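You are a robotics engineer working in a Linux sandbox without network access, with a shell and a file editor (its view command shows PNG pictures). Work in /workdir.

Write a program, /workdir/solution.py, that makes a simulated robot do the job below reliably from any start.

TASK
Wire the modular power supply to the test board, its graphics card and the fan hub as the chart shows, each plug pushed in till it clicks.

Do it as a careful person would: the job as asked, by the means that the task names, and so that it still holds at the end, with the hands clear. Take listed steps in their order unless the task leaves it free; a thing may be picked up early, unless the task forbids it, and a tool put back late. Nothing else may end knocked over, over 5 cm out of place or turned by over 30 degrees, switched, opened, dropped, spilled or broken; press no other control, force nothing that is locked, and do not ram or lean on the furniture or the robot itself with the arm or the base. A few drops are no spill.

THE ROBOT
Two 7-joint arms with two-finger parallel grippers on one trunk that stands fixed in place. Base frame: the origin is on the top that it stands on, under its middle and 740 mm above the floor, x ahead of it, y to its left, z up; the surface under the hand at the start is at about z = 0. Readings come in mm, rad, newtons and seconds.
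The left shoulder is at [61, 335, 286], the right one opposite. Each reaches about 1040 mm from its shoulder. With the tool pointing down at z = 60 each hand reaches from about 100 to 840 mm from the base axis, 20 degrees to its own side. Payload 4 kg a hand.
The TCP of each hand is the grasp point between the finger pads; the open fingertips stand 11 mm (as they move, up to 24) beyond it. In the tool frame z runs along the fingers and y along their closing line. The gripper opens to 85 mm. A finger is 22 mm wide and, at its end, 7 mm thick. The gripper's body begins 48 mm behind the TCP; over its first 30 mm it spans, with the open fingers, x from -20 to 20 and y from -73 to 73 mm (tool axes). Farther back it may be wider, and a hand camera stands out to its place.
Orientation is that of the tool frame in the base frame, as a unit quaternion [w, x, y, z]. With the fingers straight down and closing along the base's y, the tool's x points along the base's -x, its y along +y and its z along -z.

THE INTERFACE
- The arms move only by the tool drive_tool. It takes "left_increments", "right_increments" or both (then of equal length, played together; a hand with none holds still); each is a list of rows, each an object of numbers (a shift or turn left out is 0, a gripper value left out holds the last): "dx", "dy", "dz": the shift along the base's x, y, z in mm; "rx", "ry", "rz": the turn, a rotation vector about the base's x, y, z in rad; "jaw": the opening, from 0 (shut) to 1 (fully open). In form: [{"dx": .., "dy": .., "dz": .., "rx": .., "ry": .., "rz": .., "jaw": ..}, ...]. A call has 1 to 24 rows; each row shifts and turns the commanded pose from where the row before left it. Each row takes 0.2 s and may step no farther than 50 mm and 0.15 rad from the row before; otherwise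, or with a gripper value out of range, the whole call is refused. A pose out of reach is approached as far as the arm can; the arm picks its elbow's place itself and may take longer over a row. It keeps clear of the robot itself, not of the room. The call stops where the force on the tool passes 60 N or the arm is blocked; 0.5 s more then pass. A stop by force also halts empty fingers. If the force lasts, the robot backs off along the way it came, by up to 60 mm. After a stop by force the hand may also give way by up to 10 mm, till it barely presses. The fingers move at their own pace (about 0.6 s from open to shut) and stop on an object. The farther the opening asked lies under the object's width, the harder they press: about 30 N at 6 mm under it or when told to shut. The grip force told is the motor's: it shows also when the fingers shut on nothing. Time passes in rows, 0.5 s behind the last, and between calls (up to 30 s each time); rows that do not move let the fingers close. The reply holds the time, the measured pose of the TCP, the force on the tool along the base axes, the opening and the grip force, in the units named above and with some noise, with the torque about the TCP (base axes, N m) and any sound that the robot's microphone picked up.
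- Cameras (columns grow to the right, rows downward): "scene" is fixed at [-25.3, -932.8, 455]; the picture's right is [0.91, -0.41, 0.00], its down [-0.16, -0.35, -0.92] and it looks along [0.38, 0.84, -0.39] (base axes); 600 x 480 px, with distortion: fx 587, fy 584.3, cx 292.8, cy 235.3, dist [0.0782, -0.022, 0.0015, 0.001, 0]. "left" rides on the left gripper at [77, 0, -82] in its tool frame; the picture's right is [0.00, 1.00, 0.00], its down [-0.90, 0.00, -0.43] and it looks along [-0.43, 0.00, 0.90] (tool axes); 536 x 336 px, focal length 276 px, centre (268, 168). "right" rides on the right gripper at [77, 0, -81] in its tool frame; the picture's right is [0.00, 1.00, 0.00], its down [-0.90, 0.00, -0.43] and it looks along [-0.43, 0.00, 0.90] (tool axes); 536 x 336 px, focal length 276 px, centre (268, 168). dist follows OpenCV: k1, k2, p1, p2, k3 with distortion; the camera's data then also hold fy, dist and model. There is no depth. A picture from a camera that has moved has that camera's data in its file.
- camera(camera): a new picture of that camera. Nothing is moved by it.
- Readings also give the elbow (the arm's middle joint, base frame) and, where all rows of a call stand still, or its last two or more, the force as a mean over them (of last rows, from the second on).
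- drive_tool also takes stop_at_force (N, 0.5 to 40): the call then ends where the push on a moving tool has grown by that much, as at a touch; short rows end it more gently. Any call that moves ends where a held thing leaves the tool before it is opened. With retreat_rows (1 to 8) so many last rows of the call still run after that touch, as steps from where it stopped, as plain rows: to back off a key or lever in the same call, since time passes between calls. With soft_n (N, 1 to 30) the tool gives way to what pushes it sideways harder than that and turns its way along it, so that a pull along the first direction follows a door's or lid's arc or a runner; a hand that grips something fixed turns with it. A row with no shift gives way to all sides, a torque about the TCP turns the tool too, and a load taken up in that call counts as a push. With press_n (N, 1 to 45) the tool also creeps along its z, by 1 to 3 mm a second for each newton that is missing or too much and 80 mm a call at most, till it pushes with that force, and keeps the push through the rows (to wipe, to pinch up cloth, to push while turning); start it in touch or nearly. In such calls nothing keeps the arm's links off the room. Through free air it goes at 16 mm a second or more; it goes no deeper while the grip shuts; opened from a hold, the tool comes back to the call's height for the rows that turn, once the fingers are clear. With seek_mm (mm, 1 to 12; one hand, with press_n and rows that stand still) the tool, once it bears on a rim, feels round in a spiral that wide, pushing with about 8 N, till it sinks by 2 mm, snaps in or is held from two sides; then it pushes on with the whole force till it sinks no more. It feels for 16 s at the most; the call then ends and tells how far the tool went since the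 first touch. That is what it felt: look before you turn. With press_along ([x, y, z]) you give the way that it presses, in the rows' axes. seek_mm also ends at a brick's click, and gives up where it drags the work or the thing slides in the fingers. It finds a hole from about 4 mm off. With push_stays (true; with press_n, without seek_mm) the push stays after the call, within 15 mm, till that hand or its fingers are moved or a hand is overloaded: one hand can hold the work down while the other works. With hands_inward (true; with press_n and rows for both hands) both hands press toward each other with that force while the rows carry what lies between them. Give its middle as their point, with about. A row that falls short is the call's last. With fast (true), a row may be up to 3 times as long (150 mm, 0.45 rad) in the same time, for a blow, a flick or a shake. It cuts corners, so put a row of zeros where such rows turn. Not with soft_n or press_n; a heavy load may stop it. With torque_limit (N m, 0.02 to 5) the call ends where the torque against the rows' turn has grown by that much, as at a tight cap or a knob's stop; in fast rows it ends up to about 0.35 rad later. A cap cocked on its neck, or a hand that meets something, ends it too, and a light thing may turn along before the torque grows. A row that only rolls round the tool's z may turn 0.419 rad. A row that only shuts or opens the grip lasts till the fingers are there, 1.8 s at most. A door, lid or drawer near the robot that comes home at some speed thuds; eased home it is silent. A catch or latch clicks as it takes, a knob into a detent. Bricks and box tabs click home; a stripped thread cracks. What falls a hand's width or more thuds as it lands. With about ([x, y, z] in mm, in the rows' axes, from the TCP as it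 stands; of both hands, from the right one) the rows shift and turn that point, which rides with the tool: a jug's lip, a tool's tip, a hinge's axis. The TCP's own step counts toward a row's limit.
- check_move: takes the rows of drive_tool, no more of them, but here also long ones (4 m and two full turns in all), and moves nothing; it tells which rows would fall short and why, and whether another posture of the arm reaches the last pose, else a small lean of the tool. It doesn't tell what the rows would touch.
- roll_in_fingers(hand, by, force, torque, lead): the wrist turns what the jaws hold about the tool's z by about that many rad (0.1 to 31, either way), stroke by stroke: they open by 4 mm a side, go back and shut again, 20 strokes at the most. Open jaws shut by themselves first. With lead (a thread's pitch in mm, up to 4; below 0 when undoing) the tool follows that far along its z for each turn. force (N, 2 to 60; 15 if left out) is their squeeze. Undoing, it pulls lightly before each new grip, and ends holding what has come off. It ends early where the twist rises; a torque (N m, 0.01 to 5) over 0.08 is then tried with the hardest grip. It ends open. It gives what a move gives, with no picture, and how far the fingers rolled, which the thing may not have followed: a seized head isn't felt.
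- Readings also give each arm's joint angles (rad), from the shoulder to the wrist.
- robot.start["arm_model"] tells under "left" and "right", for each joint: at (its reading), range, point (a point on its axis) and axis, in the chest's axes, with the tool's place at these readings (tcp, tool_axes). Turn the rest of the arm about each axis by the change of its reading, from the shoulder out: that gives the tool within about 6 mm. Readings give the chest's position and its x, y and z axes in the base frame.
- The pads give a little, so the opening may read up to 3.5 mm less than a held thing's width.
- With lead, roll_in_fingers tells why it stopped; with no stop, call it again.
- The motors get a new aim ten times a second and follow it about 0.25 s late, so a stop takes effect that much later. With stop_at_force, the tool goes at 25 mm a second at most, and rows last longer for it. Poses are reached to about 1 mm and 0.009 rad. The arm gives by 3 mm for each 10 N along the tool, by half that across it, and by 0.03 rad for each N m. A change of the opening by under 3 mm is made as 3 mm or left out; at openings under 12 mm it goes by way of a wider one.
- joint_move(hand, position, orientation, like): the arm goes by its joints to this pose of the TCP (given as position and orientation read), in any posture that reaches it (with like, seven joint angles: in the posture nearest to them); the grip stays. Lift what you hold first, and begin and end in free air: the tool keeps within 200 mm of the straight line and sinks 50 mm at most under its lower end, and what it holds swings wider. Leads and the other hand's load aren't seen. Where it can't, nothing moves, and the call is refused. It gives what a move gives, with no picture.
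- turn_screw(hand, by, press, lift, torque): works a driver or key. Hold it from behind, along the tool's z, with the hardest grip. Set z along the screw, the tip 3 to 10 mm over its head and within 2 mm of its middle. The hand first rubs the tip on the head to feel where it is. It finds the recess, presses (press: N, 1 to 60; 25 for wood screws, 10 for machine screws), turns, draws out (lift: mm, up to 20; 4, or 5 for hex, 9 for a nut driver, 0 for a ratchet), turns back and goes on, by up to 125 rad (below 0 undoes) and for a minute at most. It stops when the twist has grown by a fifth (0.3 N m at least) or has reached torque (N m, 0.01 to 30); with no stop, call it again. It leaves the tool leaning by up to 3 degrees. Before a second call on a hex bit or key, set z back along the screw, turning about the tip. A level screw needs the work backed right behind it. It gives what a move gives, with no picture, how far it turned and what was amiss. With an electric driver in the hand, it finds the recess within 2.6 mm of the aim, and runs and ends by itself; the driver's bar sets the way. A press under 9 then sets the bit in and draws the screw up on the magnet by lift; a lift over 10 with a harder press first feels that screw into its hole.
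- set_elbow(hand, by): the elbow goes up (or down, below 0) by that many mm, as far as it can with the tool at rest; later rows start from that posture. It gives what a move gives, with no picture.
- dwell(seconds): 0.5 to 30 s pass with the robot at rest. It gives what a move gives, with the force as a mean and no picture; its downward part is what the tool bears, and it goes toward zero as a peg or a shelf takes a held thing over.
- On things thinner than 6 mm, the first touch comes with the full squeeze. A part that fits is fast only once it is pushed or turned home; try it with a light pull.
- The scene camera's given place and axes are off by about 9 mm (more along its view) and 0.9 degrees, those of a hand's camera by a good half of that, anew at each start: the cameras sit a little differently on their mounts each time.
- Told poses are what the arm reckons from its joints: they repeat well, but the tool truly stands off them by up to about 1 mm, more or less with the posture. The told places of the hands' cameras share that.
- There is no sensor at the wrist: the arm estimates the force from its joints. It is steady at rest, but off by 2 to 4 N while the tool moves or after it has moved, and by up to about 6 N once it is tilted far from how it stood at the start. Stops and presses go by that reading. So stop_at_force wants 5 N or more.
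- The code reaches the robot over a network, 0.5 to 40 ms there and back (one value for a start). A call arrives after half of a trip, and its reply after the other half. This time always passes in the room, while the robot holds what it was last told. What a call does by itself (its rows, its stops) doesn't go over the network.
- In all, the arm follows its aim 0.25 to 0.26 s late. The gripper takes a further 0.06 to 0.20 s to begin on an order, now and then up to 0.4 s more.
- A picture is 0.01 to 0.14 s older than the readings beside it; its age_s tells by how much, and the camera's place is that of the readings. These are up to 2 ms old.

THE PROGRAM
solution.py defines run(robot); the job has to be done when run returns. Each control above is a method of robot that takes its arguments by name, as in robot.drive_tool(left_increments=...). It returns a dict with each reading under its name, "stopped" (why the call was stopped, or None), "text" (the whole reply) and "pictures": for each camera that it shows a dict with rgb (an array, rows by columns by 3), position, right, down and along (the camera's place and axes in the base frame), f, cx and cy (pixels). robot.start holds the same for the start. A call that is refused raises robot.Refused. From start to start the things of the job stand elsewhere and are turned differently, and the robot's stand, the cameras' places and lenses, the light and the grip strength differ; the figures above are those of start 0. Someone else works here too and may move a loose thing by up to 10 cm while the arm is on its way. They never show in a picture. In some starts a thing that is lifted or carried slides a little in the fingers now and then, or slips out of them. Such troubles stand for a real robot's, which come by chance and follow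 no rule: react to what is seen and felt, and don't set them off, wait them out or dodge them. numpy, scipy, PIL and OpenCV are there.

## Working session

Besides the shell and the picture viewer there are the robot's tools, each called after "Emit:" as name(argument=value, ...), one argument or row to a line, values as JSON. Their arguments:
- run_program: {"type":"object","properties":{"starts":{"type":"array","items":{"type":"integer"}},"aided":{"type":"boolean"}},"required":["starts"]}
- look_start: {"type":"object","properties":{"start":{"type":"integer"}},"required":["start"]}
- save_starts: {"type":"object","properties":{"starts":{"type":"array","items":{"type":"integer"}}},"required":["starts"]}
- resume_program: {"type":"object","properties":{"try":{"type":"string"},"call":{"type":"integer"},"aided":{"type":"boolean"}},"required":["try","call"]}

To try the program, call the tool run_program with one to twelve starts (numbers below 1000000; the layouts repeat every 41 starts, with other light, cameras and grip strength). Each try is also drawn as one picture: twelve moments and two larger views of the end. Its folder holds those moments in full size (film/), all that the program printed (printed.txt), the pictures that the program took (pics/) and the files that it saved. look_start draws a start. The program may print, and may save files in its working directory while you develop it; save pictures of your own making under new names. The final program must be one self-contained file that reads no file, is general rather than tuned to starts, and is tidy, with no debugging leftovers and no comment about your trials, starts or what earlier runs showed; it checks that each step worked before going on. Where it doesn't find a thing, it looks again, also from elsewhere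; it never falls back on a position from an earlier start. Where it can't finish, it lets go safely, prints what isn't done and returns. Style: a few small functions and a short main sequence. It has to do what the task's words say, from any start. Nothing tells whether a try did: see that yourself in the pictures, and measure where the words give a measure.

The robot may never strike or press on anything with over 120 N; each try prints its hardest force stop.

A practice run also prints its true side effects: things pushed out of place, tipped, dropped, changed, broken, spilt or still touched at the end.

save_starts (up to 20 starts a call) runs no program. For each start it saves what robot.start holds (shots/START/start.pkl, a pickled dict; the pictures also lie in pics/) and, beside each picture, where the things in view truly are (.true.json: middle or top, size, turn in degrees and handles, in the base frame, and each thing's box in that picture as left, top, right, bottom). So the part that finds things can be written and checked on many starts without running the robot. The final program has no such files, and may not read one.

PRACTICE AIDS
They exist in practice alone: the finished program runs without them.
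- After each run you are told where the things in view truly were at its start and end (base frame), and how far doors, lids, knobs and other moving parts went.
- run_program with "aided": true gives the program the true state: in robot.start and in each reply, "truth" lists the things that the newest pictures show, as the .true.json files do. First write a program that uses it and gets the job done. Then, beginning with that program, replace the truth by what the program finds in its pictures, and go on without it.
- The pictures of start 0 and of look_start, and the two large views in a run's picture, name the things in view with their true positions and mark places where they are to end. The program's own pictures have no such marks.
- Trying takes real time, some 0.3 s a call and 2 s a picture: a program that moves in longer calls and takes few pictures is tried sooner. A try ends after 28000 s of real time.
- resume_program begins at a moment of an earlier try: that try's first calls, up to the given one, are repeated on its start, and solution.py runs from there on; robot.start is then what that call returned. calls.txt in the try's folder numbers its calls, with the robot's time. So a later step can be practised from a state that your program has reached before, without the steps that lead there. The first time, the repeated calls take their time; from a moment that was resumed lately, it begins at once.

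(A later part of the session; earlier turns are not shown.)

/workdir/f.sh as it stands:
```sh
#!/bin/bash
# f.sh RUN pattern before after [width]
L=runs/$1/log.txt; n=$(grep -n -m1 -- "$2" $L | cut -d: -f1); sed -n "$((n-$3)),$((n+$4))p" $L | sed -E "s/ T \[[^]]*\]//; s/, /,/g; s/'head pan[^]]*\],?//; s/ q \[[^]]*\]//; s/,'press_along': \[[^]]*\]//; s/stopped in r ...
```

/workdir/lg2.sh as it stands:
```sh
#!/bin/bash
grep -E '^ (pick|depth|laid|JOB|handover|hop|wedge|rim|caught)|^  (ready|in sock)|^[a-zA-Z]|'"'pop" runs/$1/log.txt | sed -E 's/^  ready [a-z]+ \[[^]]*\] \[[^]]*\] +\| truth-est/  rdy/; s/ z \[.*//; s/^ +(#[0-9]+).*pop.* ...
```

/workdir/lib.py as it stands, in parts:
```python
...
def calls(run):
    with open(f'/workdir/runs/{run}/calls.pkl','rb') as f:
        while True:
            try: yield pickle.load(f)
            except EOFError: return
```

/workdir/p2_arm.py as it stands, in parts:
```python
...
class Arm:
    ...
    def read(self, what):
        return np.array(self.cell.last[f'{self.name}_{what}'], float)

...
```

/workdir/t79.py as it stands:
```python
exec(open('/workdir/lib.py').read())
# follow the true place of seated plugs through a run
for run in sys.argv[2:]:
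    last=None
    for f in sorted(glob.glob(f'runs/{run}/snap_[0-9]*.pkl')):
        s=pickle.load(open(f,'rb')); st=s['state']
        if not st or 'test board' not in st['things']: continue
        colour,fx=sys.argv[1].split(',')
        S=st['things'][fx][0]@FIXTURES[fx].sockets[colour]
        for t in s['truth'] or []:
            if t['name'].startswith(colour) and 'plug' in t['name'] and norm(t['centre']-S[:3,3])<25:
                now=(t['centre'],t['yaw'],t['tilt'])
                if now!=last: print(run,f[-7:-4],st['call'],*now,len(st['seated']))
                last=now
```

```bash
cd /workdir; ./f.sh 043_start221 "#641 " 10 6 260; for r in runs/043*; do grep -B1 "'pop" $r/log.txt | grep -v "^--" | sed -E "s/ T \[[^]]*\]//; s/, /,/g; s/^ +//" | cut -c1-110 | paste - - | sed "s/^/${r:14} /"; done; python3 - <<'E'
exec(open('/workdir/lib.py').read())
for k,n,kw,l,r in calls('043_start221'):
    if k==641: print(r['text'][:900]); print({a:b for a,b in r.items() if a.startswith(('hard','stop'))})
E
```

```text
#632 dr l 1224.0 [302.2,336.2,270.5] F [1.9,-0.4,0.7] w 33.6 0.1   
#633 jm l 1226.5 [402.6,266.5,267.6] e 0.2 dq 0.01 F [-1.6,0.7,-0.1] w 33.6  
#634 jm l 1229.1 [468.5,115.9,221.0] e 0.6 dq 0.01 F [-0.4,-1.0,-0.1] w 33.6  
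#635 jm l 1230.6 [463.4,116.5,122.7] e 0.4 dq 0.02 F [-0.7,0.5,3.0] w 34.0  
#636 dr l 1232.5 [460.6,116.3,87.8] F [-0.3,0.0,1.7] w 34.0 0.4 {'saf': 20}  
#637 snap 87 left
refit white [461.  116.6  32.3] [121  88 120] [ 0.2  0.3 -0.4 -0.3  0.9  1.6] 2 3 [ 0.29 -0.15] | truth-est [-0.9  0.6  1.1] yaw 0.0 tilt 1 z [23.0,61.0]
#638 dr l 1233.9 [459.7,116.9,78.1] F [-1.0,0.3,2.1] w 33.6 0.1 {'saf': 20}  
#639 dr l 1235.6 [460.0,116.7,65.2] F [-0.8,1.2,7.6] w 34.0 1.8 {'saf': 8}  
#640 dr l 1241.1 [460.2,119.5,66.8] F [-1.6,2.9,12.3] w 23.2 36.1   
#641 dr l 1243.7 [464.6,113.4,92.8] F [-0.8,-1.1,0.2] w 7.6 5.0  STOP10 the force on the tool passed its limit at 112 N (the readings are from after th {'heard': 'pop,thud'}
white plug,test board: the plug slipped out of the fingers
#642 dr l 1244.8 [464.2,113.9,92.9] F [-0.9,-1.7,0.2] w 37.6 0.1   
#643 dr l 1245.5 [464.2,113.8,92.9] F [-0.8,-1.6,-0.1] w 37.6 0.1   
#644 dr l 1248.4 [474.1,114.7,152.8] F [-1.1,-1.0,-1.0] w 37.6 0.0 {'saf': 12}  
#645 dr l 1251.6 [476.2,114.8,217.7] F [-0.5,-0.3,-0.7] w 37.6 0.0 {'saf': 12}  
#646 jm l 1253.6 [384.8,253.9,377.2] e 1.2 dq 0.06 F [0.0,-1.1,-0.3] w 37.6  
205 #308 dr r 601.1 [364.7,-233.2,46.4] F [-1.7,-1.8,1.6] w 22.8 29.0   	#309 dr r 603.6 [338.7,-233.0,46.2] F [-0.8,-1.7,0.5] w 22.8 28.9   {'heard': 'pop'}
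205 #836 dr l 1657.7 [250.9,-38.1,145.2] F [1.1,1.4,2.2] w 14.4 28.7   	#837 dr l 1660.2 [251.2,-39.1,171.0] F [1.9,-1.2,-2.0] w 14.4 28.7   {'heard': 'pop'}
216 #537 dr l 1037.0 [461.7,116.7,63.9] F [0.8,0.1,1.1] w 18.9 31.1   	#538 dr l 1039.1 [461.8,115.0,84.4] F [1.0,-1.8,1.9] w 5.9 0.0  stopped in row 9 (left hand): the held thing l
216 #1062 dr l 2081.6 [302.0,11.6,144.2] F [1.2,0.3,0.8] w 14.7 31.1   	#1063 dr l 2084.1 [301.7,10.2,171.2] F [0.3,-1.2,-0.4] w 14.7 30.7   {'heard': 'pop'}
216 laid [ 381.6 -212.4   12.     0.3    0.6  -23.6]	#1292 dr r 2689.5 [369.5,-208.4,31.1] F [-1.3,1.4,3.3] w 14.3 30.7 {'stop_at_force': 8} stopped in row 24 (rig
216 #1662 dr l 3495.3 [298.6,11.7,147.9] F [3.7,-2.4,4.5] w 14.7 29.9   	#1663 dr l 3497.8 [298.3,12.9,172.8] F [1.5,-2.6,-0.5] w 14.7 31.2   {'heard': 'pop'}
216 #1975 dr l 4105.7 [288.5,10.7,145.3] F [2.5,-3.1,3.3] w 14.7 30.2   	#1976 dr l 4108.2 [289.2,12.3,170.7] F [2.1,-0.6,0.2] w 14.7 30.5   {'heard': 'pop'}
216 #2348 dr l 4878.7 [293.4,10.8,145.2] F [0.2,2.4,2.2] w 14.7 30.9   	#2349 dr l 4881.3 [294.3,9.9,171.5] F [2.5,0.0,-0.8] w 14.7 30.6   {'heard': 'pop'}
218 #440 dr r 843.7 [411.8,-183.3,48.3] F [-2.6,-2.5,-0.7] w 22.8 38.6   	#441 dr r 846.2 [386.2,-183.0,47.9] F [-1.5,0.3,-2.3] w 22.8 37.8   {'heard': 'pop'}
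218 #944 dr l 1859.8 [303.0,13.0,145.1] F [0.7,0.7,4.0] w 15.3 37.8   	#945 dr l 1862.3 [302.5,12.2,170.1] F [-0.4,-1.9,-1.7] w 15.3 37.9   {'heard': 'pop'}
219 #558 dr l 1056.1 [461.7,116.6,65.4] F [-0.4,-1.0,6.2] w 18.7 37.2   	#559 dr l 1058.6 [460.5,116.9,89.3] F [-1.7,-1.6,-0.2] w 18.7 37.5   {'heard': 'pop'}
219 #934 dr l 1892.9 [305.0,11.2,144.7] F [0.8,1.0,2.9] w 15.6 37.2   	#935 dr l 1895.4 [302.9,10.5,169.2] F [-2.5,1.0,-0.5] w 15.6 37.7   {'heard': 'pop'}
220 #307 dr r 592.3 [409.7,-183.3,44.9] F [-2.0,-1.1,0.0] w 22.8 30.7   	#308 dr r 594.8 [384.1,-182.6,44.1] F [0.7,0.6,-0.1] w 22.8 30.8   {'heard': 'pop'}
220 #635 dr l 1265.3 [460.0,116.6,64.5] F [0.6,1.4,5.0] w 18.8 30.4   	#636 dr l 1267.8 [459.6,116.1,88.6] F [0.6,0.4,-0.8] w 18.8 30.8   {'heard': 'pop'}
221 #326 dr r 614.4 [411.5,-182.6,46.0] F [1.2,0.2,0.5] w 22.8 36.6   	#327 dr r 616.9 [385.5,-182.1,46.7] F [1.1,0.6,-0.9] w 22.8 35.9   {'heard': 'pop'}
221 #640 dr l 1241.1 [460.2,119.5,66.8] F [-1.6,2.9,12.3] w 23.2 36.1   	#641 dr l 1243.7 [464.6,113.4,92.8] F [-0.8,-1.1,0.2] w 7.6 5.0  stopped in row 10 (left hand): the force on t
222 #302 dr r 590.3 [408.4,-182.7,44.0] F [-0.8,1.1,-0.2] w 22.8 35.8   	#303 dr r 592.9 [382.3,-183.2,43.9] F [-0.8,0.1,-1.8] w 22.8 35.4   {'heard': 'pop'}
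222 #633 dr l 1258.2 [463.3,116.2,65.1] F [1.2,-0.4,4.0] w 18.8 35.9   	#634 dr l 1260.7 [462.8,117.0,89.2] F [-0.5,-0.2,-0.7] w 18.8 36.3   {'heard': 'pop'}
223 #301 dr r 590.3 [410.3,-183.0,44.0] F [-0.9,0.1,-1.0] w 22.8 40.4   	#302 dr r 592.8 [384.8,-183.4,44.0] F [-0.6,-2.3,-1.4] w 22.8 41.6   {'heard': 'pop'}
225 #803 dr l 1575.5 [302.1,11.8,144.0] F [-1.1,1.7,1.2] w 15.2 36.2   	#804 dr l 1578.1 [302.6,10.9,170.0] F [-0.1,-1.9,-4.7] w 15.2 36.3   {'heard': 'pop'}
243 #363 dr r 737.0 [362.0,-232.4,46.8] F [-2.2,1.1,1.4] w 22.8 39.1   	#364 dr r 739.6 [335.9,-232.7,46.6] F [0.8,2.9,0.7] w 22.8 39.1   {'heard': 'pop'}
243 #1205 dr l 2424.2 [249.8,-37.9,145.4] F [-1.0,0.2,4.4] w 14.8 37.5   	#1206 dr l 2426.8 [249.9,-38.1,171.3] F [-0.3,-0.4,2.2] w 14.8 38.6   {'heard': 'pop'}
243 #1711 dr l 3503.0 [248.5,-40.1,148.8] F [-1.2,-1.0,9.5] w 17.6 38.4   	#1712 dr l 3505.6 [247.7,-38.2,171.3] F [0.3,0.4,0.8] w 13.2 35.9   {'heard': 'pop'}
243 #2419 dr l 4900.8 [263.3,-37.5,145.9] F [-1.9,1.1,7.6] w 14.4 39.1   	#2420 dr l 4903.3 [263.0,-38.1,170.7] F [-2.4,-0.4,0.0] w 15.2 38.6   {'heard': 'pop'}
t: 1243.7
left_position: [464.6, 113.4, 92.8]
left_orientation: [-0.077, -0.002, 0.997, -0.004]
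left_contact_force: [-0.8, -1.1, 0.2]
left_ft_torque: [0.26, -0.32, -0.06]
left_width: 7.6
left_gripper_force: 5.0
left_joint angles: [0.288, 0.709, -0.246, 1.614, 0.098, 0.969, 2.59]
left_elbow: [323.0, 258.0, 605.9]
right_position: [250.0, -550.0, 399.8]
right_orientation: [-0.001, -0.003, 1.0, 0.001]
right_contact_force: [-0.4, 1.1, 0.8]
right_ft_torque: [-0.15, 0.08, -0.07]
right_width: 30.0
right_gripper_force: 0.0
right_joint angles: [-2.59, -0.34, -1.218, 1.59, 2.822, -1.67, 1.365]
right_elbow: [179.1, -245.0, 680.9]
left joints allow a turn about the tool's z of: [1.222, -6.283]
chest position: [-0.0, -0.2, 286.0]
chest axes: [[1.0, 0.0, 0.0], [0.0, 1.0, 0.0], [0.0, 0.0, 1.0]]
heard: pop, thud
stops so far: 1, the hardest at 112 N
stopped in row 10 (left hand): the force on the tool pa
{'stopped': 'stopped in row 10 (left hand): the force on the tool passed its limit at 112 N (the readings are from after the stop); the commanded pose is now the measured one', 'stops so far': '1, the hardest at 112 N', 'stopped in row 10 (left hand)': 'the force on the tool passed its limit at 112 N (the readings are from after the stop); the commanded pose is now the measured one'}
```

```bash
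cd /workdir; ./lg2.sh 043_start216 | tail -n +9;  ./lg2.sh 043_start243 | tail -n +9; ./lg2.sh 043_start205 | tail -n +10;  python3 t79.py "black,power supply" 043_start218; python3 t79.py "black,test board" 043_start218; ./lg2.sh 043_start218 | head -9
```

```text
 |handover l nose 10 74 |handover 21 |rdy [-0.1 0.3 -0.8] y9 t2 |rim 0.3~0.8~0.4~0.4~0.5~0.7~0.7~0.6~0.9~0.9~1.0~1.1~1.1~1.0 |rdy [-0.8 0.7 0. ] y-8 t1 |rim 1.4~4.6 |d10.5 T |ok whi-t
 |socket l body 40 78 |XX whi-p plug must be taken anew |laid 392 355
 |handover l flat 0 110 |handover 31 |rdy [1. 0.4 0.1] y0 t91 |rim 0.0~3.6 |d9.7 T |ok whi-p |in?0.77,-1.3 |in?0.81,-1.2
 |handover l nose 0 75 |handover 20 |rdy [-0.3 -0.3 -0.5] y180 t1 |rim -0.7~4.5 |d8.4 T |ok red-t
 |socket l body 90 5 |POP#1063 |laid 304 257
 |in?-0.83,-0.4 |handover r flat -180 80 |handover 21 |rdy [-1.2 -1.3 1.3] y181 t4 |rim 0.8~4.6 |d9.8 T |ok red-t
 |handover r nose 150 99 |XX red-p something is in the way of the fingers
 |handover l nose 170 108 |handover 34 |XX red-p lead is caught |laid 381 -212 |POP#1292 |in?-0.73,0.3 |the red plug came out of the test board
 |in?-0.86,0.4 |socket l body 120 32 |rdy [-0.7 -0.4 0.1] y179 t2 |rim 0.2~4.7 |d9.3 T |ok red-t
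 |XX red-p no loose plug was found that a hand can get at
 |table l lead 30 118 |XX red-p jaws missed the plug
 |socket l body 100 17 |XX red-t something is in the way of the fingers
 |in?0.57,-1. |socket l body 80 26 |POP#1663 |rdy [0.1 -0.9 0.2] y180 t5 |rim -0.7~4.6 |d8.6 T |ok red-t
 |XX red-p no loose plug was found that a hand can get at
 |XX red-p no loose plug was found that a hand can get at
 |socket l body 120 33 |XX red-t plug slipped out of the fingers
 |in?0.6,-1.1 |socket l body 60 35 |POP#1976 |rdy [-0.4 -0.4 1.3] y181 t2 |rim -0.4~5.0 |d8.7 T |ok red-t
 |XX red-p no loose plug was found that a hand can get at
 |XX red-p no loose plug was found that a hand can get at
 |socket l body 70 48 |POP#2349 |laid 293 259 |abort |Not done: the red plug is not in the test board. |Not done: the red plug is not in the power supply.
 |handover r nose -170 63 |handover 26 |rdy [0.7 0.9 -0.3] y0 t3 |rim -0.3~2.6 |d8.7 T |ok whi-t
 |socket l body 0 74 |rdy [0.5 1.5 -0. ] y0 t89 |rdy [-1. 1.2 1.5] y0 t89 |rim -0.1~1.0~-0.1~0.9~-0.1~0.3~-0.2~0.1~-0.0~-0.1~0.4~1.2~0.3~0.2 |rdy [-0.6 0.8 1.2] y-1 t89 |rim -0.4~2.0 |d5.0 F |caught 0.6 |wedge [-2.9 3.1] 1 |ok whi-p |in?0.66,-1.7 |in?0.67,0.
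 |handover r nose 20 72 |XX red-t something is in the way of the fingers
 |handover r nose 30 84 |XX red-t something is in the way of the fingers
 |socket r body 140 73 |rdy [2.3 2.4 2.2] y3 t17 |rim -3.5 |rim -2.5~0.4~0.4~0.8~-0.1~-0.2~-0.1~0.8~0.1~0.6 |XX red-t plug slipped out of the fingers
 |in?-0.79,-8. |handover l nose 10 66 |handover 19 |rdy [-0.5 0. -0.3] y180 t3 |rim 0.3~8.9 |d9.2 T |ok red-t
 |socket l body 90 8 |POP#1206 |laid 294 313
 |in?-0.79,-6.4 |handover l nose 160 103 |handover 21 |rdy [-1.2 1.5 -0.5] y179 t6 |rdy [-0.1 -0.2 0.5] y179 t6 |rim 0.6~-0.3~-0.1~3.3 |d4.2 F |rdy [0.8 1. -1.2] y180 t10 |rim -1.7~4.7 |d8.3 T |ok red-t
 |XX red-p no loose plug was found that a hand can get at
 |table l lead 15 155 |XX red-p plug must be taken anew |laid 314 212
 |XX red-p no loose plug was found that a hand can get at
 |socket l body 80 18 |POP#1712 |laid 290 243
 |in?-0.81,-1.2 |handover l nose 20 84 |handover 27 |rdy [-0.3 -0.7 -0.5] y179 t4 |rim 0.0~4.8 |d8.4 T |ok red-t
 |table l body 20 144 |XX red-p plug slipped out of the fingers
 |table l body 20 156 |XX red-p plug must be taken anew |laid 325 210
 |XX red-p no loose plug was found that a hand can get at
 |XX red-p no loose plug was found that a hand can get at
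 |socket l body 120 23 |POP#2420 |laid 341 445 |abort |Not done: the red plug is not in the test board. |Not done: the red plug is not in the power supply.
 |handover l nose 0 77 |handover 21 |rdy [-0.7 -0.4 0.3] y179 t1 |rim -0.1~3.6 |d8.6 T |ok red-t
 |socket l body 90 6 |POP#837 |XX red-t no free way for the left arm |laid 311 204
 |in?-0.88,-5.7 |handover r nose 0 64 |handover 23 |rdy [0.6 -0. 0.2] y181 t1 |rim -0.5~4.1 |d9.0 T |ok red-t
 |XX red-p no loose plug was found that a hand can get at
 |table l lead 30 146 |XX red-p plug must be taken anew |laid 279 209
 |handover l nose 150 101 |handover 37 |rdy [0.7 -0.3 -1.3] y-1 t82 |rim -1.2~0.4~4.0 |d5.2 F |caught 0.5 |wedge [2.1 5.7] 1 |ok red-p |in?0.86,-1.5 |in?0.66,-0.7
043_start218 016 103 [419.0, -107.0, 32.0] -90.0 90 1
043_start218 047 258 [415.0, -109.0, 30.0] -83.0 95 1
043_start218 054 300 [415.0, -109.0, 33.0] -83.0 85 1
043_start218 055 325 [415.0, -109.0, 33.0] -84.0 84 1
043_start218 056 330 [415.0, -109.0, 33.0] -84.0 85 1
043_start218 055 325 [395.0, -7.0, 45.0] 180.0 8 1
043_start218 056 330 [395.0, -7.0, 45.0] 179.0 8 1
043_start218 057 335 [395.0, -7.0, 45.0] 179.0 9 1
 |bench [513.5 -142.6 0. 0. 0. 0.2] [0.48 0.48]
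 |socket r body 0 47 |rdy [-0.5 0.3 -0.5] y0 t88 |rim -0.4~2.5 |d8.7 T |ok bla-p
 |table r lead 0 112 |XX bla-t plug must be taken anew |laid 367 -273
 |socket l body 60 77 |rdy [-0.3 -0.7 0.4] y-88 t1 |rim 0.3~4.2 |d9.8 T |ok bla-t |in?-0.06,-0.1 |in?0.21,-7.4
 |socket r body 0 32 |rdy [0.7 -0.2 -0.3] y0 t88 |rim -1.3~3.1 |d7.8 T |ok blu-p
 |socket r body 0 14 |POP#441 |laid 401 -337
 |in?-1.02,-0.8 |socket r body 0 38 |rdy [-0.4 0.1 -0.4] y-1 t89 |rim -1.3~3.8 |d7.6 T |ok blu-p
 |handover r nose 20 60 |handover 22 |rdy [-0.5 -0.5 -0.5] y0 t1 |rim -0.2~4.7 |d8.9 T |ok blu-f |in?0.7,-0.5 |in?0.48,-0.6
 |handover r nose 0 46 |handover 21 |rdy [-0.7 -0.4 -0. ] y0 t4 |rim 0.8~4.2 |d9.7 T |ok whi-t
```

```bash
cd /workdir && ls && cat b.sh && wc -l p*.py && cat p1_head.py p2_arm.py
```

```text
at.sh
b.sh
bak
base.py
cal012.pkl
cal1.py
cal10r.npy
cal2.py
chk.py
dbg.py
ds49.pkl
ds68.pkl
e.py
e1.py
e2.py
e3.py
e4.py
e5.py
e_close.py
e_survey.py
ed.py
f.sh
fix012.pkl
g2.py
geo.py
lay.py
layout.pkl
lg.sh
lg2.sh
lib.py
mk.sh
mkr.py
mkx.py
mky.py
mont.py
motion.py
ms.py
o1.txt
o2.txt
o40.txt
o43.txt
old
old1
old2
old3
ov.py
p1_head.py
p2_arm.py
p3_vision.py
p4_things.py
p5_cell.py
p6_plugs.py
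p7_plan.py
p8_act.py
pics
r50.pkl
runs
seg.sh
shots
sift.pkl
solution.py
start0
sub.py
t1.py
t10.py
t11.py
t12.py
t13.py
t14.py
t15.py
t16.py
t17.py
t18.py
t19.py
t2.py
t20.py
t21.py
t22.py
t23.py
t24.py
t25.py
t26.py
t27.py
t28.py
t29.py
t3.py
t30.py
t31.py
t32.py
t33.py
t34.py
t35.py
t36.py
t37.py
t38.py
t39.py
t4.py
t40.py
t41.py
t42.py
t43.py
t44.py
t45.py
t46.py
t47.py
t48.py
t49.py
t5.py
t50.py
t51.py
t52.py
t53.py
t54.py
t55.py
t56.py
t57.py
t58.py
t59.py
t6.py
t60.py
t61.py
t62.py
t63.py
t64.py
t65.py
t66.py
t67.py
t68.py
t69.py
t7.py
t70.py
t71.py
t72.py
t79.py
t8.py
t80.py
t81.py
t82.py
t83.py
t84.py
t85.py
t86.py
t87.py
t9.py
t90.py
t91.py
t92.py
t_col.py
v
v1.py
w_040_start132.pkl
w_040_start144.pkl
x1.py
x2.py
x3.py
xf.py
xr.py
y0.py
y1.py
./mk.sh p1_head.py p2_arm.py p3_vision.py p4_things.py p5_cell.py p6_plugs.py p7_plan.py p8_act.py "$@" dbg.py
   82 p1_head.py
  278 p2_arm.py
  190 p3_vision.py
   75 p4_things.py
  122 p5_cell.py
  114 p6_plugs.py
  293 p7_plan.py
  409 p8_act.py
 1563 total
"""Wires the modular power supply to the test board, its graphics card and the fan hub.

Lengths are in mm. A plug's frame has x along its nose, z towards its latch and its origin on the front of its body.
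A socket's frame is that of the plug seated in it.
"""
import itertools
from contextlib import suppress
from types import SimpleNamespace as Record

import cv2
import numpy as np
from numpy.linalg import inv, norm
from scipy.optimize import least_squares
from scipy.spatial.transform import Rotation as Rot

random = np.random.default_rng(0)


class Trouble(Exception):
    """A step did not work out."""


# ---------------------------------------------------------------- geometry

def turn(axes, *degrees):
    angles = np.stack(np.broadcast_arrays(*degrees), -1)
    return Rot.from_euler(axes, angles.reshape(-1, len(axes)), degrees=True).as_matrix().reshape(*angles.shape[:-1], 3, 3)


def pose(place=(0, 0, 0), axes=np.eye(3)):
    place, axes = np.asarray(place, float), np.asarray(axes)
    T = np.zeros(np.broadcast_shapes(place.shape[:-1], axes.shape[:-2]) + (4, 4))
    T[..., :3, :3], T[..., :3, 3], T[..., 3, 3] = axes, place, 1
    return T


def apply(T, points):
    """Points (n, 3) carried by one pose or by a stack of poses."""
    points = np.asarray(points, float)
    return points @ np.swapaxes(T[..., :3, :3], -1, -2) + (T[..., :3, 3] if points.ndim == 1 else T[..., None, :3, 3])


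def unit(v):
    return v / (norm(v, axis=-1, keepdims=True) + 1e-9)


def raised(T, by):
    return pose([0, 0, by]) @ T


def change(A, B):
    """Shift and rotation vector from pose A to pose B."""
    return B[:3, 3] - A[:3, 3], Rot.from_matrix(B[:3, :3] @ A[:3, :3].T).as_rotvec()


def between(*poses):
    """Poses in short steps from the first pose (left out) through the others."""
    path = []
    for A, B in zip(poses, poses[1:]):
        move, spin = change(A, B)
        n = int(max(1, np.ceil(norm(move) / 130), np.ceil(norm(spin) / 0.6)))
        path += [pose(A[:3, 3] + move * k / n, Rot.from_rotvec(spin * k / n).as_matrix() @ A[:3, :3]) for k in range(1, n + 1)]
    return path


def box_gap(points, low, high):
    """Signed distance from points to a box."""
    out = np.maximum(low - points, points - high)
    return norm(np.maximum(out, 0), axis=-1) + np.minimum(out.max(-1), 0)


def angle(A, B):
    """The angles between the axes of poses, in rad."""
    return np.arccos(np.clip(((A[..., :3, :3] * B[..., :3, :3]).sum((-1, -2)) - 1) / 2, -1, 1))


def ahead(by):
    return pose([by, 0, 0])


def back(by):
    return pose([0, 0, -by])


# ---------------------------------------------------------------- arms

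LIMITS = np.array([[-2.9, 2.9], [-2.19, 2.19], [-2.9, 2.9], [0.04, 2.53], [-3.05, 3.05], [-2.04, 2.04], [-3.05, 3.05]])
UPPER, FORE, HAND = 421.0, 314.5, 309.5
HAND_BALLS = np.array([[0, 0, -70, 25], [0, 48, -66, 20], [0, -48, -66, 20], [0, 32, -34, 17], [0, -32, -34, 17], [0, 0, -110, 40],
                       [0, 0, -160, 46], [0, 0, -230, 46], [0, 0, -310, 55], [83, 0, -94, 20], [55, 25, -160, 22], [55, -25, -160, 22]], float)
RADII = np.r_[55, 55, 68, 88, 50, 45, HAND_BALLS[:, 3]]
BLOCKED = 100
OVER_LEADS = 190


def tip(width):
    """How far the fingertips stand beyond the TCP at an opening."""
    return 11.1 + 0.93 * (np.sqrt(57.15 ** 2 - (width / 2 - 4.8) ** 2) - 43)


def crowding(gaps, wanted):
    """A cost for gaps that are smaller than wanted, and a far higher one for overlaps."""
    return 6 * np.clip(1 - gaps / wanted, 0, 1) ** 2 + BLOCKED * (gaps < 0) * (1 - gaps / 20)


def behind(wrists):
    return np.maximum(60 - wrists[..., 0], 0) / 8


class Arm:
    def __init__(self, cell, name):
        self.cell, self.name = cell, name
        self.side = 1 if name == 'left' else -1
        self.shoulder = np.array([60., 330 * self.side, 286])
        self.signs = np.array([-self.side, 1, self.side, 1, self.side, 1, self.side])
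        self.lens, self.tint, self.rest = inv(self.tool) @ told(cell.last['pictures'][name]), np.zeros(2), self.joints
        self.grip = None

    def read(self, what):
        return np.array(self.cell.last[f'{self.name}_{what}'], float)

    @property
    def tool(self):
        return pose(self.read('position'), Rot.from_quat(np.roll(self.read('orientation'), -1)).as_matrix())

    @property
    def joints(self):
        return self.read('joint angles')

    @property
    def width(self):
        return float(self.read('width'))

    @property
    def fingers(self):
        return [(0, side * (self.width / 2 + 4), tip(self.width) - z) for side in (-1, 1) for z in (8, 30)]

    @property
    def force(self):
        return self.read('contact_force')

    @property
    def plug(self):
        return self.tool @ inv(self.grip.pose)

    @property
    def other(self):
        return self.cell.right if self.side > 0 else self.cell.left

    def forward(self, q):
        """Tool poses and the middles of the balls that stand for the arm, at joint angles (n, 7)."""
        q = np.atleast_2d(q) * self.signs
        upper = Rot.from_euler('ZYZ', q[:, :3]).as_matrix()
        fore = upper @ Rot.from_euler('Y', q[:, 3:4]).as_matrix()
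        hand = fore @ Rot.from_euler('ZYZ', q[:, 4:]).as_matrix() * [-1, -1, 1]
        elbow = self.shoulder + UPPER * upper[:, :, 2]
        T = pose(elbow + FORE * fore[:, :, 2] + HAND * hand[:, :, 2], hand)
        links = [self.shoulder + k * UPPER * upper[:, :, 2] for k in (0.3, 0.55, 0.8, 1)] + [elbow + k * FORE * fore[:, :, 2] for k in (0.3, 0.65)]
        return T, np.concatenate([np.stack(links, 1), apply(T, HAND_BALLS[:, :3])], 1)

    def postures(self, T):
        """Joint angles that put the tool at T, for many places of the elbow; stretched out where T is too far."""
        wrist = apply(T, [0, 0, -HAND])
        way, reach = unit(wrist - self.shoulder), np.clip(norm(wrist - self.shoulder), 150, UPPER + FORE - 0.01)
        near = (UPPER ** 2 - FORE ** 2 + reach ** 2) / (2 * reach)
        up, swing = unit([0, 0, 1.] - way * way[2]), np.radians(np.arange(-80, 81, 8))[:, None]
        elbow = near * way + np.sqrt(max(UPPER ** 2 - near ** 2, 1)) * (np.cos(swing) * up + np.sin(swing) * np.cross(way, up))
        upper, fore = unit(elbow), unit(reach * way - elbow)
        hinge = unit(np.cross(upper, fore))
        first = Rot.from_matrix(np.stack([np.cross(hinge, upper), hinge, upper], -1)).as_euler('ZYZ')
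        last = Rot.from_matrix(np.stack([np.cross(hinge, fore), hinge, fore], 1) @ T[:3, :3] * [-1, -1, 1]).as_euler('ZYZ')
        bend = np.arccos(np.clip((upper * fore).sum(1), -1, 1))
        both = lambda angles: (angles, angles * [1, -1, 1] + [np.pi, 0, np.pi])
        q = np.vstack([np.c_[a, bend, b] for a in both(first) for b in both(last)]) * self.signs
        return (q + np.pi) % (2 * np.pi) - np.pi

    def from_pedestal(self, points):
        return box_gap(points, self.shoulder - [20, 20, 286], self.shoulder + 20) - 45

    def room(self, points, others=None):
        """The distance from points to the things around and to the other arm (at joint angles `others`)."""
        (tool,), (balls,) = self.other.forward(self.other.joints if others is None else others)
        gaps = norm(points[..., None, :] - np.r_[balls, apply(tool, self.other.fingers)], axis=-1) - np.r_[RADII, [12] * 4]
        return np.min([self.cell.clearance(points), gaps.min(-1), self.other.from_pedestal(points)], 0)

    def cost(self, q, others=None):
        """How badly postures near the joints' limits and whatever the arm could touch."""
        balls = self.forward(q)[1]
        room = np.minimum(q - LIMITS[:, 0], LIMITS[:, 1] - q)
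        wound_up = np.maximum(np.abs(q[:, 2] - q[:, 0]) - 2.8, 0)  # To get there, the forearm would swing round behind the shoulder.
        cost = crowding(room - 0.06, 0.25).sum(1) + BLOCKED * (q[:, 3] < 0.3) + (707 - balls[:, 3, 2]) / 400 + behind(balls[:, 14]) + 15 * wound_up
        gaps = self.room(balls, others)
        gaps[:, 5:] = np.minimum(gaps[:, 5:], self.from_pedestal(balls[:, 5:]) - 20)
        return cost + crowding(gaps - RADII, np.where(RADII > 44, 60, 20)).sum(1)

    def stretch(self, wrists):
        """A cost for places of the wrist that are too near the shoulder, too far from it or behind it."""
        return crowding(230 - np.abs(norm(wrists - self.shoulder, axis=-1) - 490), 60) + behind(wrists)

    def roughly(self, poses):
        """A quick stand-in for the cost of many tool poses that leaves the arm's postures out."""
        balls = apply(poses, HAND_BALLS[:, :3])
        way = balls[:, 8] - self.shoulder
        gaps = np.min([self.cell.clearance(balls), self.from_pedestal(balls) - 20, self.other.from_pedestal(balls)], 0)
        return (self.stretch(balls[:, 8]) + crowding(gaps - HAND_BALLS[:, 3], 20).sum(1)
                + 4 * np.clip(-(unit(unit(way) - [0, 0, 1.5]) * poses[:, :3, 2]).sum(1), 0, 1))

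    def plan(self, path, start=None, others=(None,)):
        """The cheapest chain of postures along tool poses, running on from the joint angles `start` if given.

        `others` tells where the other arm stands at each pose; its last entry holds for the remaining ones."""
        last, total, trail = (self.joints if start is None else start)[None], np.zeros(1), []
        for k, T in enumerate(path):
            q = self.postures(T)
            jump = np.abs(q[:, None] - last[None])
            swerve = jump[..., 1] * np.maximum(jump[..., 0], jump[..., 2]) + jump[..., 4] * jump[..., 5]
            rough = 20 * swerve ** 2 + BLOCKED * ((jump.max(2) > 1.3) | (swerve > 0.45))
            through = total + 0.3 * (jump ** 2).sum(2) + rough * (start is not None or k > 0)
            trail.append((q, through.argmin(1)))
            cost = self.cost(q, others[min(k, len(others) - 1)])
            total, last = through.min(1) + np.where(cost < BLOCKED, cost / np.sqrt(len(path)), cost), q
        k, chain = total.argmin(), []
        for q, back in reversed(trail):
            chain.insert(0, q[k])
            k = back[k]
        return total.min(), chain

    def move_joints(self, T, q):
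        """Goes to a pose and posture close by, or else straight towards the pose. Tells whether the tool got there."""
        try:
            reply = self.cell.call('joint_move', hand=self.name, position=T[:3, 3].tolist(), like=q.tolist(),
                                   orientation=np.roll(Rot.from_matrix(T[:3, :3]).as_quat(), 1).tolist())
        except Trouble:
            reply = self.shift(between(self.tool, T)[0], force=18)
        if reply['stopped']:
            raise Trouble(f'the {self.name} arm was stopped: {reply["stopped"]}')
        return norm(change(self.tool, T)[0]) < 20

    def follow(self, *goals, then=()):
        """Carries a plug along straight lines through the tool poses `goals`, in postures from which the poses `then` can follow."""
        path = between(self.tool, *goals)
        for k, T in enumerate(path):
            before, (cost, chain) = (self.tool, self.joints), self.plan(path[k:] + list(then), self.joints)
            if cost >= BLOCKED or not self.move_joints(T, chain[0]):
                raise Trouble(f'no free way for the {self.name} arm')
            if norm(self.force) > 18:
                self.move_joints(*before)
                raise Trouble('the lead is caught')

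    def above(self, q):
        """A posture near q with the hand drawn back and its fingers lifted over the leads."""
        (T,), _ = self.forward(q)
        lift = OVER_LEADS - apply(T, [0, 0, 24.])[2]
        T = raised(T @ back(lift / 3), 0.75 * lift)
        wrist = apply(T, [0, 0, -HAND]) - self.shoulder
        near = self.postures(pose(unit(wrist) * min(0, 700 - norm(wrist))) @ T)
        return q if lift < 30 else near[np.argmin(norm(near - q, axis=1) + self.cost(near) / 20)]

    def way_to(self, q, detour):
        """Postures in short steps along a free way for the empty hand to the posture q, or None. The search begins with a random detour of that size."""
        def costs(postures):
            tools = self.forward(postures)[0]
            tips, astray = self.room(apply(tools, self.fingers)).min(1), np.maximum(tools[:, 2, 3] - 600, 0) + np.maximum(50 - tools[:, 0, 3], 0)
            return self.cost(postures) + 20 * np.clip(1 - tips / 110, 0, 2) ** 2 + BLOCKED * (tips < 16) + astray / 25
        way = np.array([self.joints, *np.linspace(self.above(self.joints), self.above(q), 3) + detour * random.normal(size=(3, 7)), q])
        ends, share = costs(way[[0, -1]]).max(), np.linspace(0, 1, 12)[1:, None, None]
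        for tries, doubt in enumerate((0, 0.2, 0.4, 0.3, 0.15, 0.8, 0.5, 0.3, 0.2, 1.2, 0.8, 0.5, 0.3, 0.2, 0.1)):
            n = 50 if doubt else 1
            ways = way + random.normal(size=(n, 5, 7)) * np.linspace(0, doubt, n)[:, None, None] * [[0], [0.6], [1], [0.6], [0]]
            legs = np.diff(ways, axis=1)
            along = costs((ways[:, None, :-1] + legs[:, None] * share).reshape(-1, 7)).reshape(n, -1)
            best = np.argmin(along.mean(1) + along.max(1) / 4 + 2 * norm(legs, axis=2).sum(1))
            way = ways[best]
            if along[best].max() < ends + 3 + 3 * tries:
                return [step for a, b in itertools.pairwise(way) for step in np.linspace(a, b, int(np.abs(b - a).max() / 0.8) + 2)[1:]]

    def reach(self, goal, q):
        """Brings the empty hand to a goal and posture. Where the arm does not go as planned, the way is planned anew."""
        for way in filter(None, (self.way_to(q, detour) for detour in (0, 0, 0.15, 0.3, 0.45))):
            for step in way:
                if min(np.abs(step - end).max() for end in (self.joints, q)) > 0.12:
                    if not self.move_joints(self.forward(step)[0][0], step) or np.abs(step - self.joints).max() > 0.45:
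                        break
            else:
                if self.move_joints(goal, q):
                    return
        raise Trouble(f'the {self.name} arm did not get there')

    def safest(self, *goals):
        """The goal at which the arm stays clearest of things if it picks its posture itself. The earlier ones are preferred."""
        postures = np.array([min(self.postures(T), key=lambda q: norm(q - self.joints)) for T in goals])
        return goals[np.argmin(self.cost(postures) + np.linspace(0, 10, len(goals)))]

    def withdraw(self):
        """Draws the open hand back and up from among the leads, never sideways, giving way to any lead that catches on it."""
        self.shift(self.safest(self.tool @ back(60), raised(self.tool @ back(35), 30), self.tool @ back(25)), force=12)
        for _ in range(6):
            lift = OVER_LEADS - apply(self.tool, [0, 0, 24.])[2]
            if lift < 30:
                break
            goals = [T @ pose(axes=turn('y', lean)) for lean in (0, -15, 15, -30, 30, -45, 45) for T in (raised(self.tool @ back(lift / 3), 0.75 * lift), raised(self.tool, lift))]
            if self.shift(self.safest(*goals), force=12)['stopped']:
                self.shift(pose(30 * unit(self.force * [1, 1, 0.3] + random.normal(size=3))) @ self.tool, force=12)

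    def retire(self):
        """Brings the empty hand to its waiting place."""
        for _ in range(3):
            with suppress(Trouble):
                if np.abs(self.joints - self.rest).max() > 0.25:
                    self.reach(self.forward(self.rest)[0][0], self.rest)
                return
        raise Trouble(f'the {self.name} arm did not get out of the way')

    def drive(self, rows, **options):
        return self.cell.call('drive_tool', **{self.name + '_increments': rows}, **options)

    def jog(self, move, n, **options):
        self.drive([dict(zip(('dx', 'dy', 'dz'), (move / n).tolist()))] * n, **options)

    def shift(self, goal, step=25., force=20):
        """A short straight move that ends early if it meets that force."""
        move, spin = change(self.tool, goal)
        n = int(np.clip(np.ceil(max(norm(move) / step, norm(spin) / 0.1)), 1, 24))
        return self.drive([dict(zip(('dx', 'dy', 'dz', 'rx', 'ry', 'rz'), (np.r_[move, spin] / n).tolist()))] * n, stop_at_force=force)

    def ease(self, goal):
        """Moves gently to a goal close by. Tells whether the tool got there."""
        for force in (8, 14):
            if not self.shift(goal, 3, force)['stopped']:
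                break
        return norm(change(self.tool, goal)[0]) < 3

    def jaws(self, width):
        self.drive([{'jaw': float(np.clip(width / 85, 0, 1))}])
        return self.width

    def see(self):
        picture = self.cell.robot.camera(camera=self.name)['pictures'][self.name]
        return View(picture, self.tool @ self.lens, self.tint, self.cell.known())

    def look(self, points, distance, way, unlike=()):
        """Takes a picture of one or more points from about that distance and direction, and from elsewhere than the views `unlike`."""
        n, way, points = 1500, unit(np.array(way, float)), np.atleast_2d(points)
        target = points.mean(0)
        ways = unit(way + random.normal(size=(n, 3)) * np.linspace(0, 0.7, n)[:, None])
        eyes = target + ways * distance * random.uniform(1, 1.4, (n, 1))
        right = unit(np.cross(random.normal(size=(n, 3)), ways))
        poses = pose(eyes, np.stack([right, np.cross(right, ways), -ways], -1) @ turn('x', -6)) @ inv(self.lens)
        costs = 10 * norm(ways - way, axis=1) + 10 * norm(eyes - target, axis=1) / distance + norm(poses - self.tool, axis=1)[:, :2].sum(1)
        costs += BLOCKED * (self.room(apply(poses, self.fingers)).min(1) < 45)
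        costs += 30 * np.mean([self.cell.hidden(point, eyes, self.other) for point in points], 0)
        for view in unlike:
            costs += 20 * np.clip(1 - norm(ways - unit(view.camera[:3, 3] - target), axis=1) / 0.7, 0, 1)
        options = [(costs[k], poses[k], *self.plan([poses[k]])) for k in np.argsort(costs + self.roughly(poses))[:50]]
        for cost, T, effort, (q,) in sorted(options, key=lambda option: option[0] + option[2])[:4]:
            if cost + effort < BLOCKED:
                with suppress(Trouble):
                    self.reach(T, q)
                    return self.see()
        raise Trouble(f'the {self.name} hand cannot look there')
```

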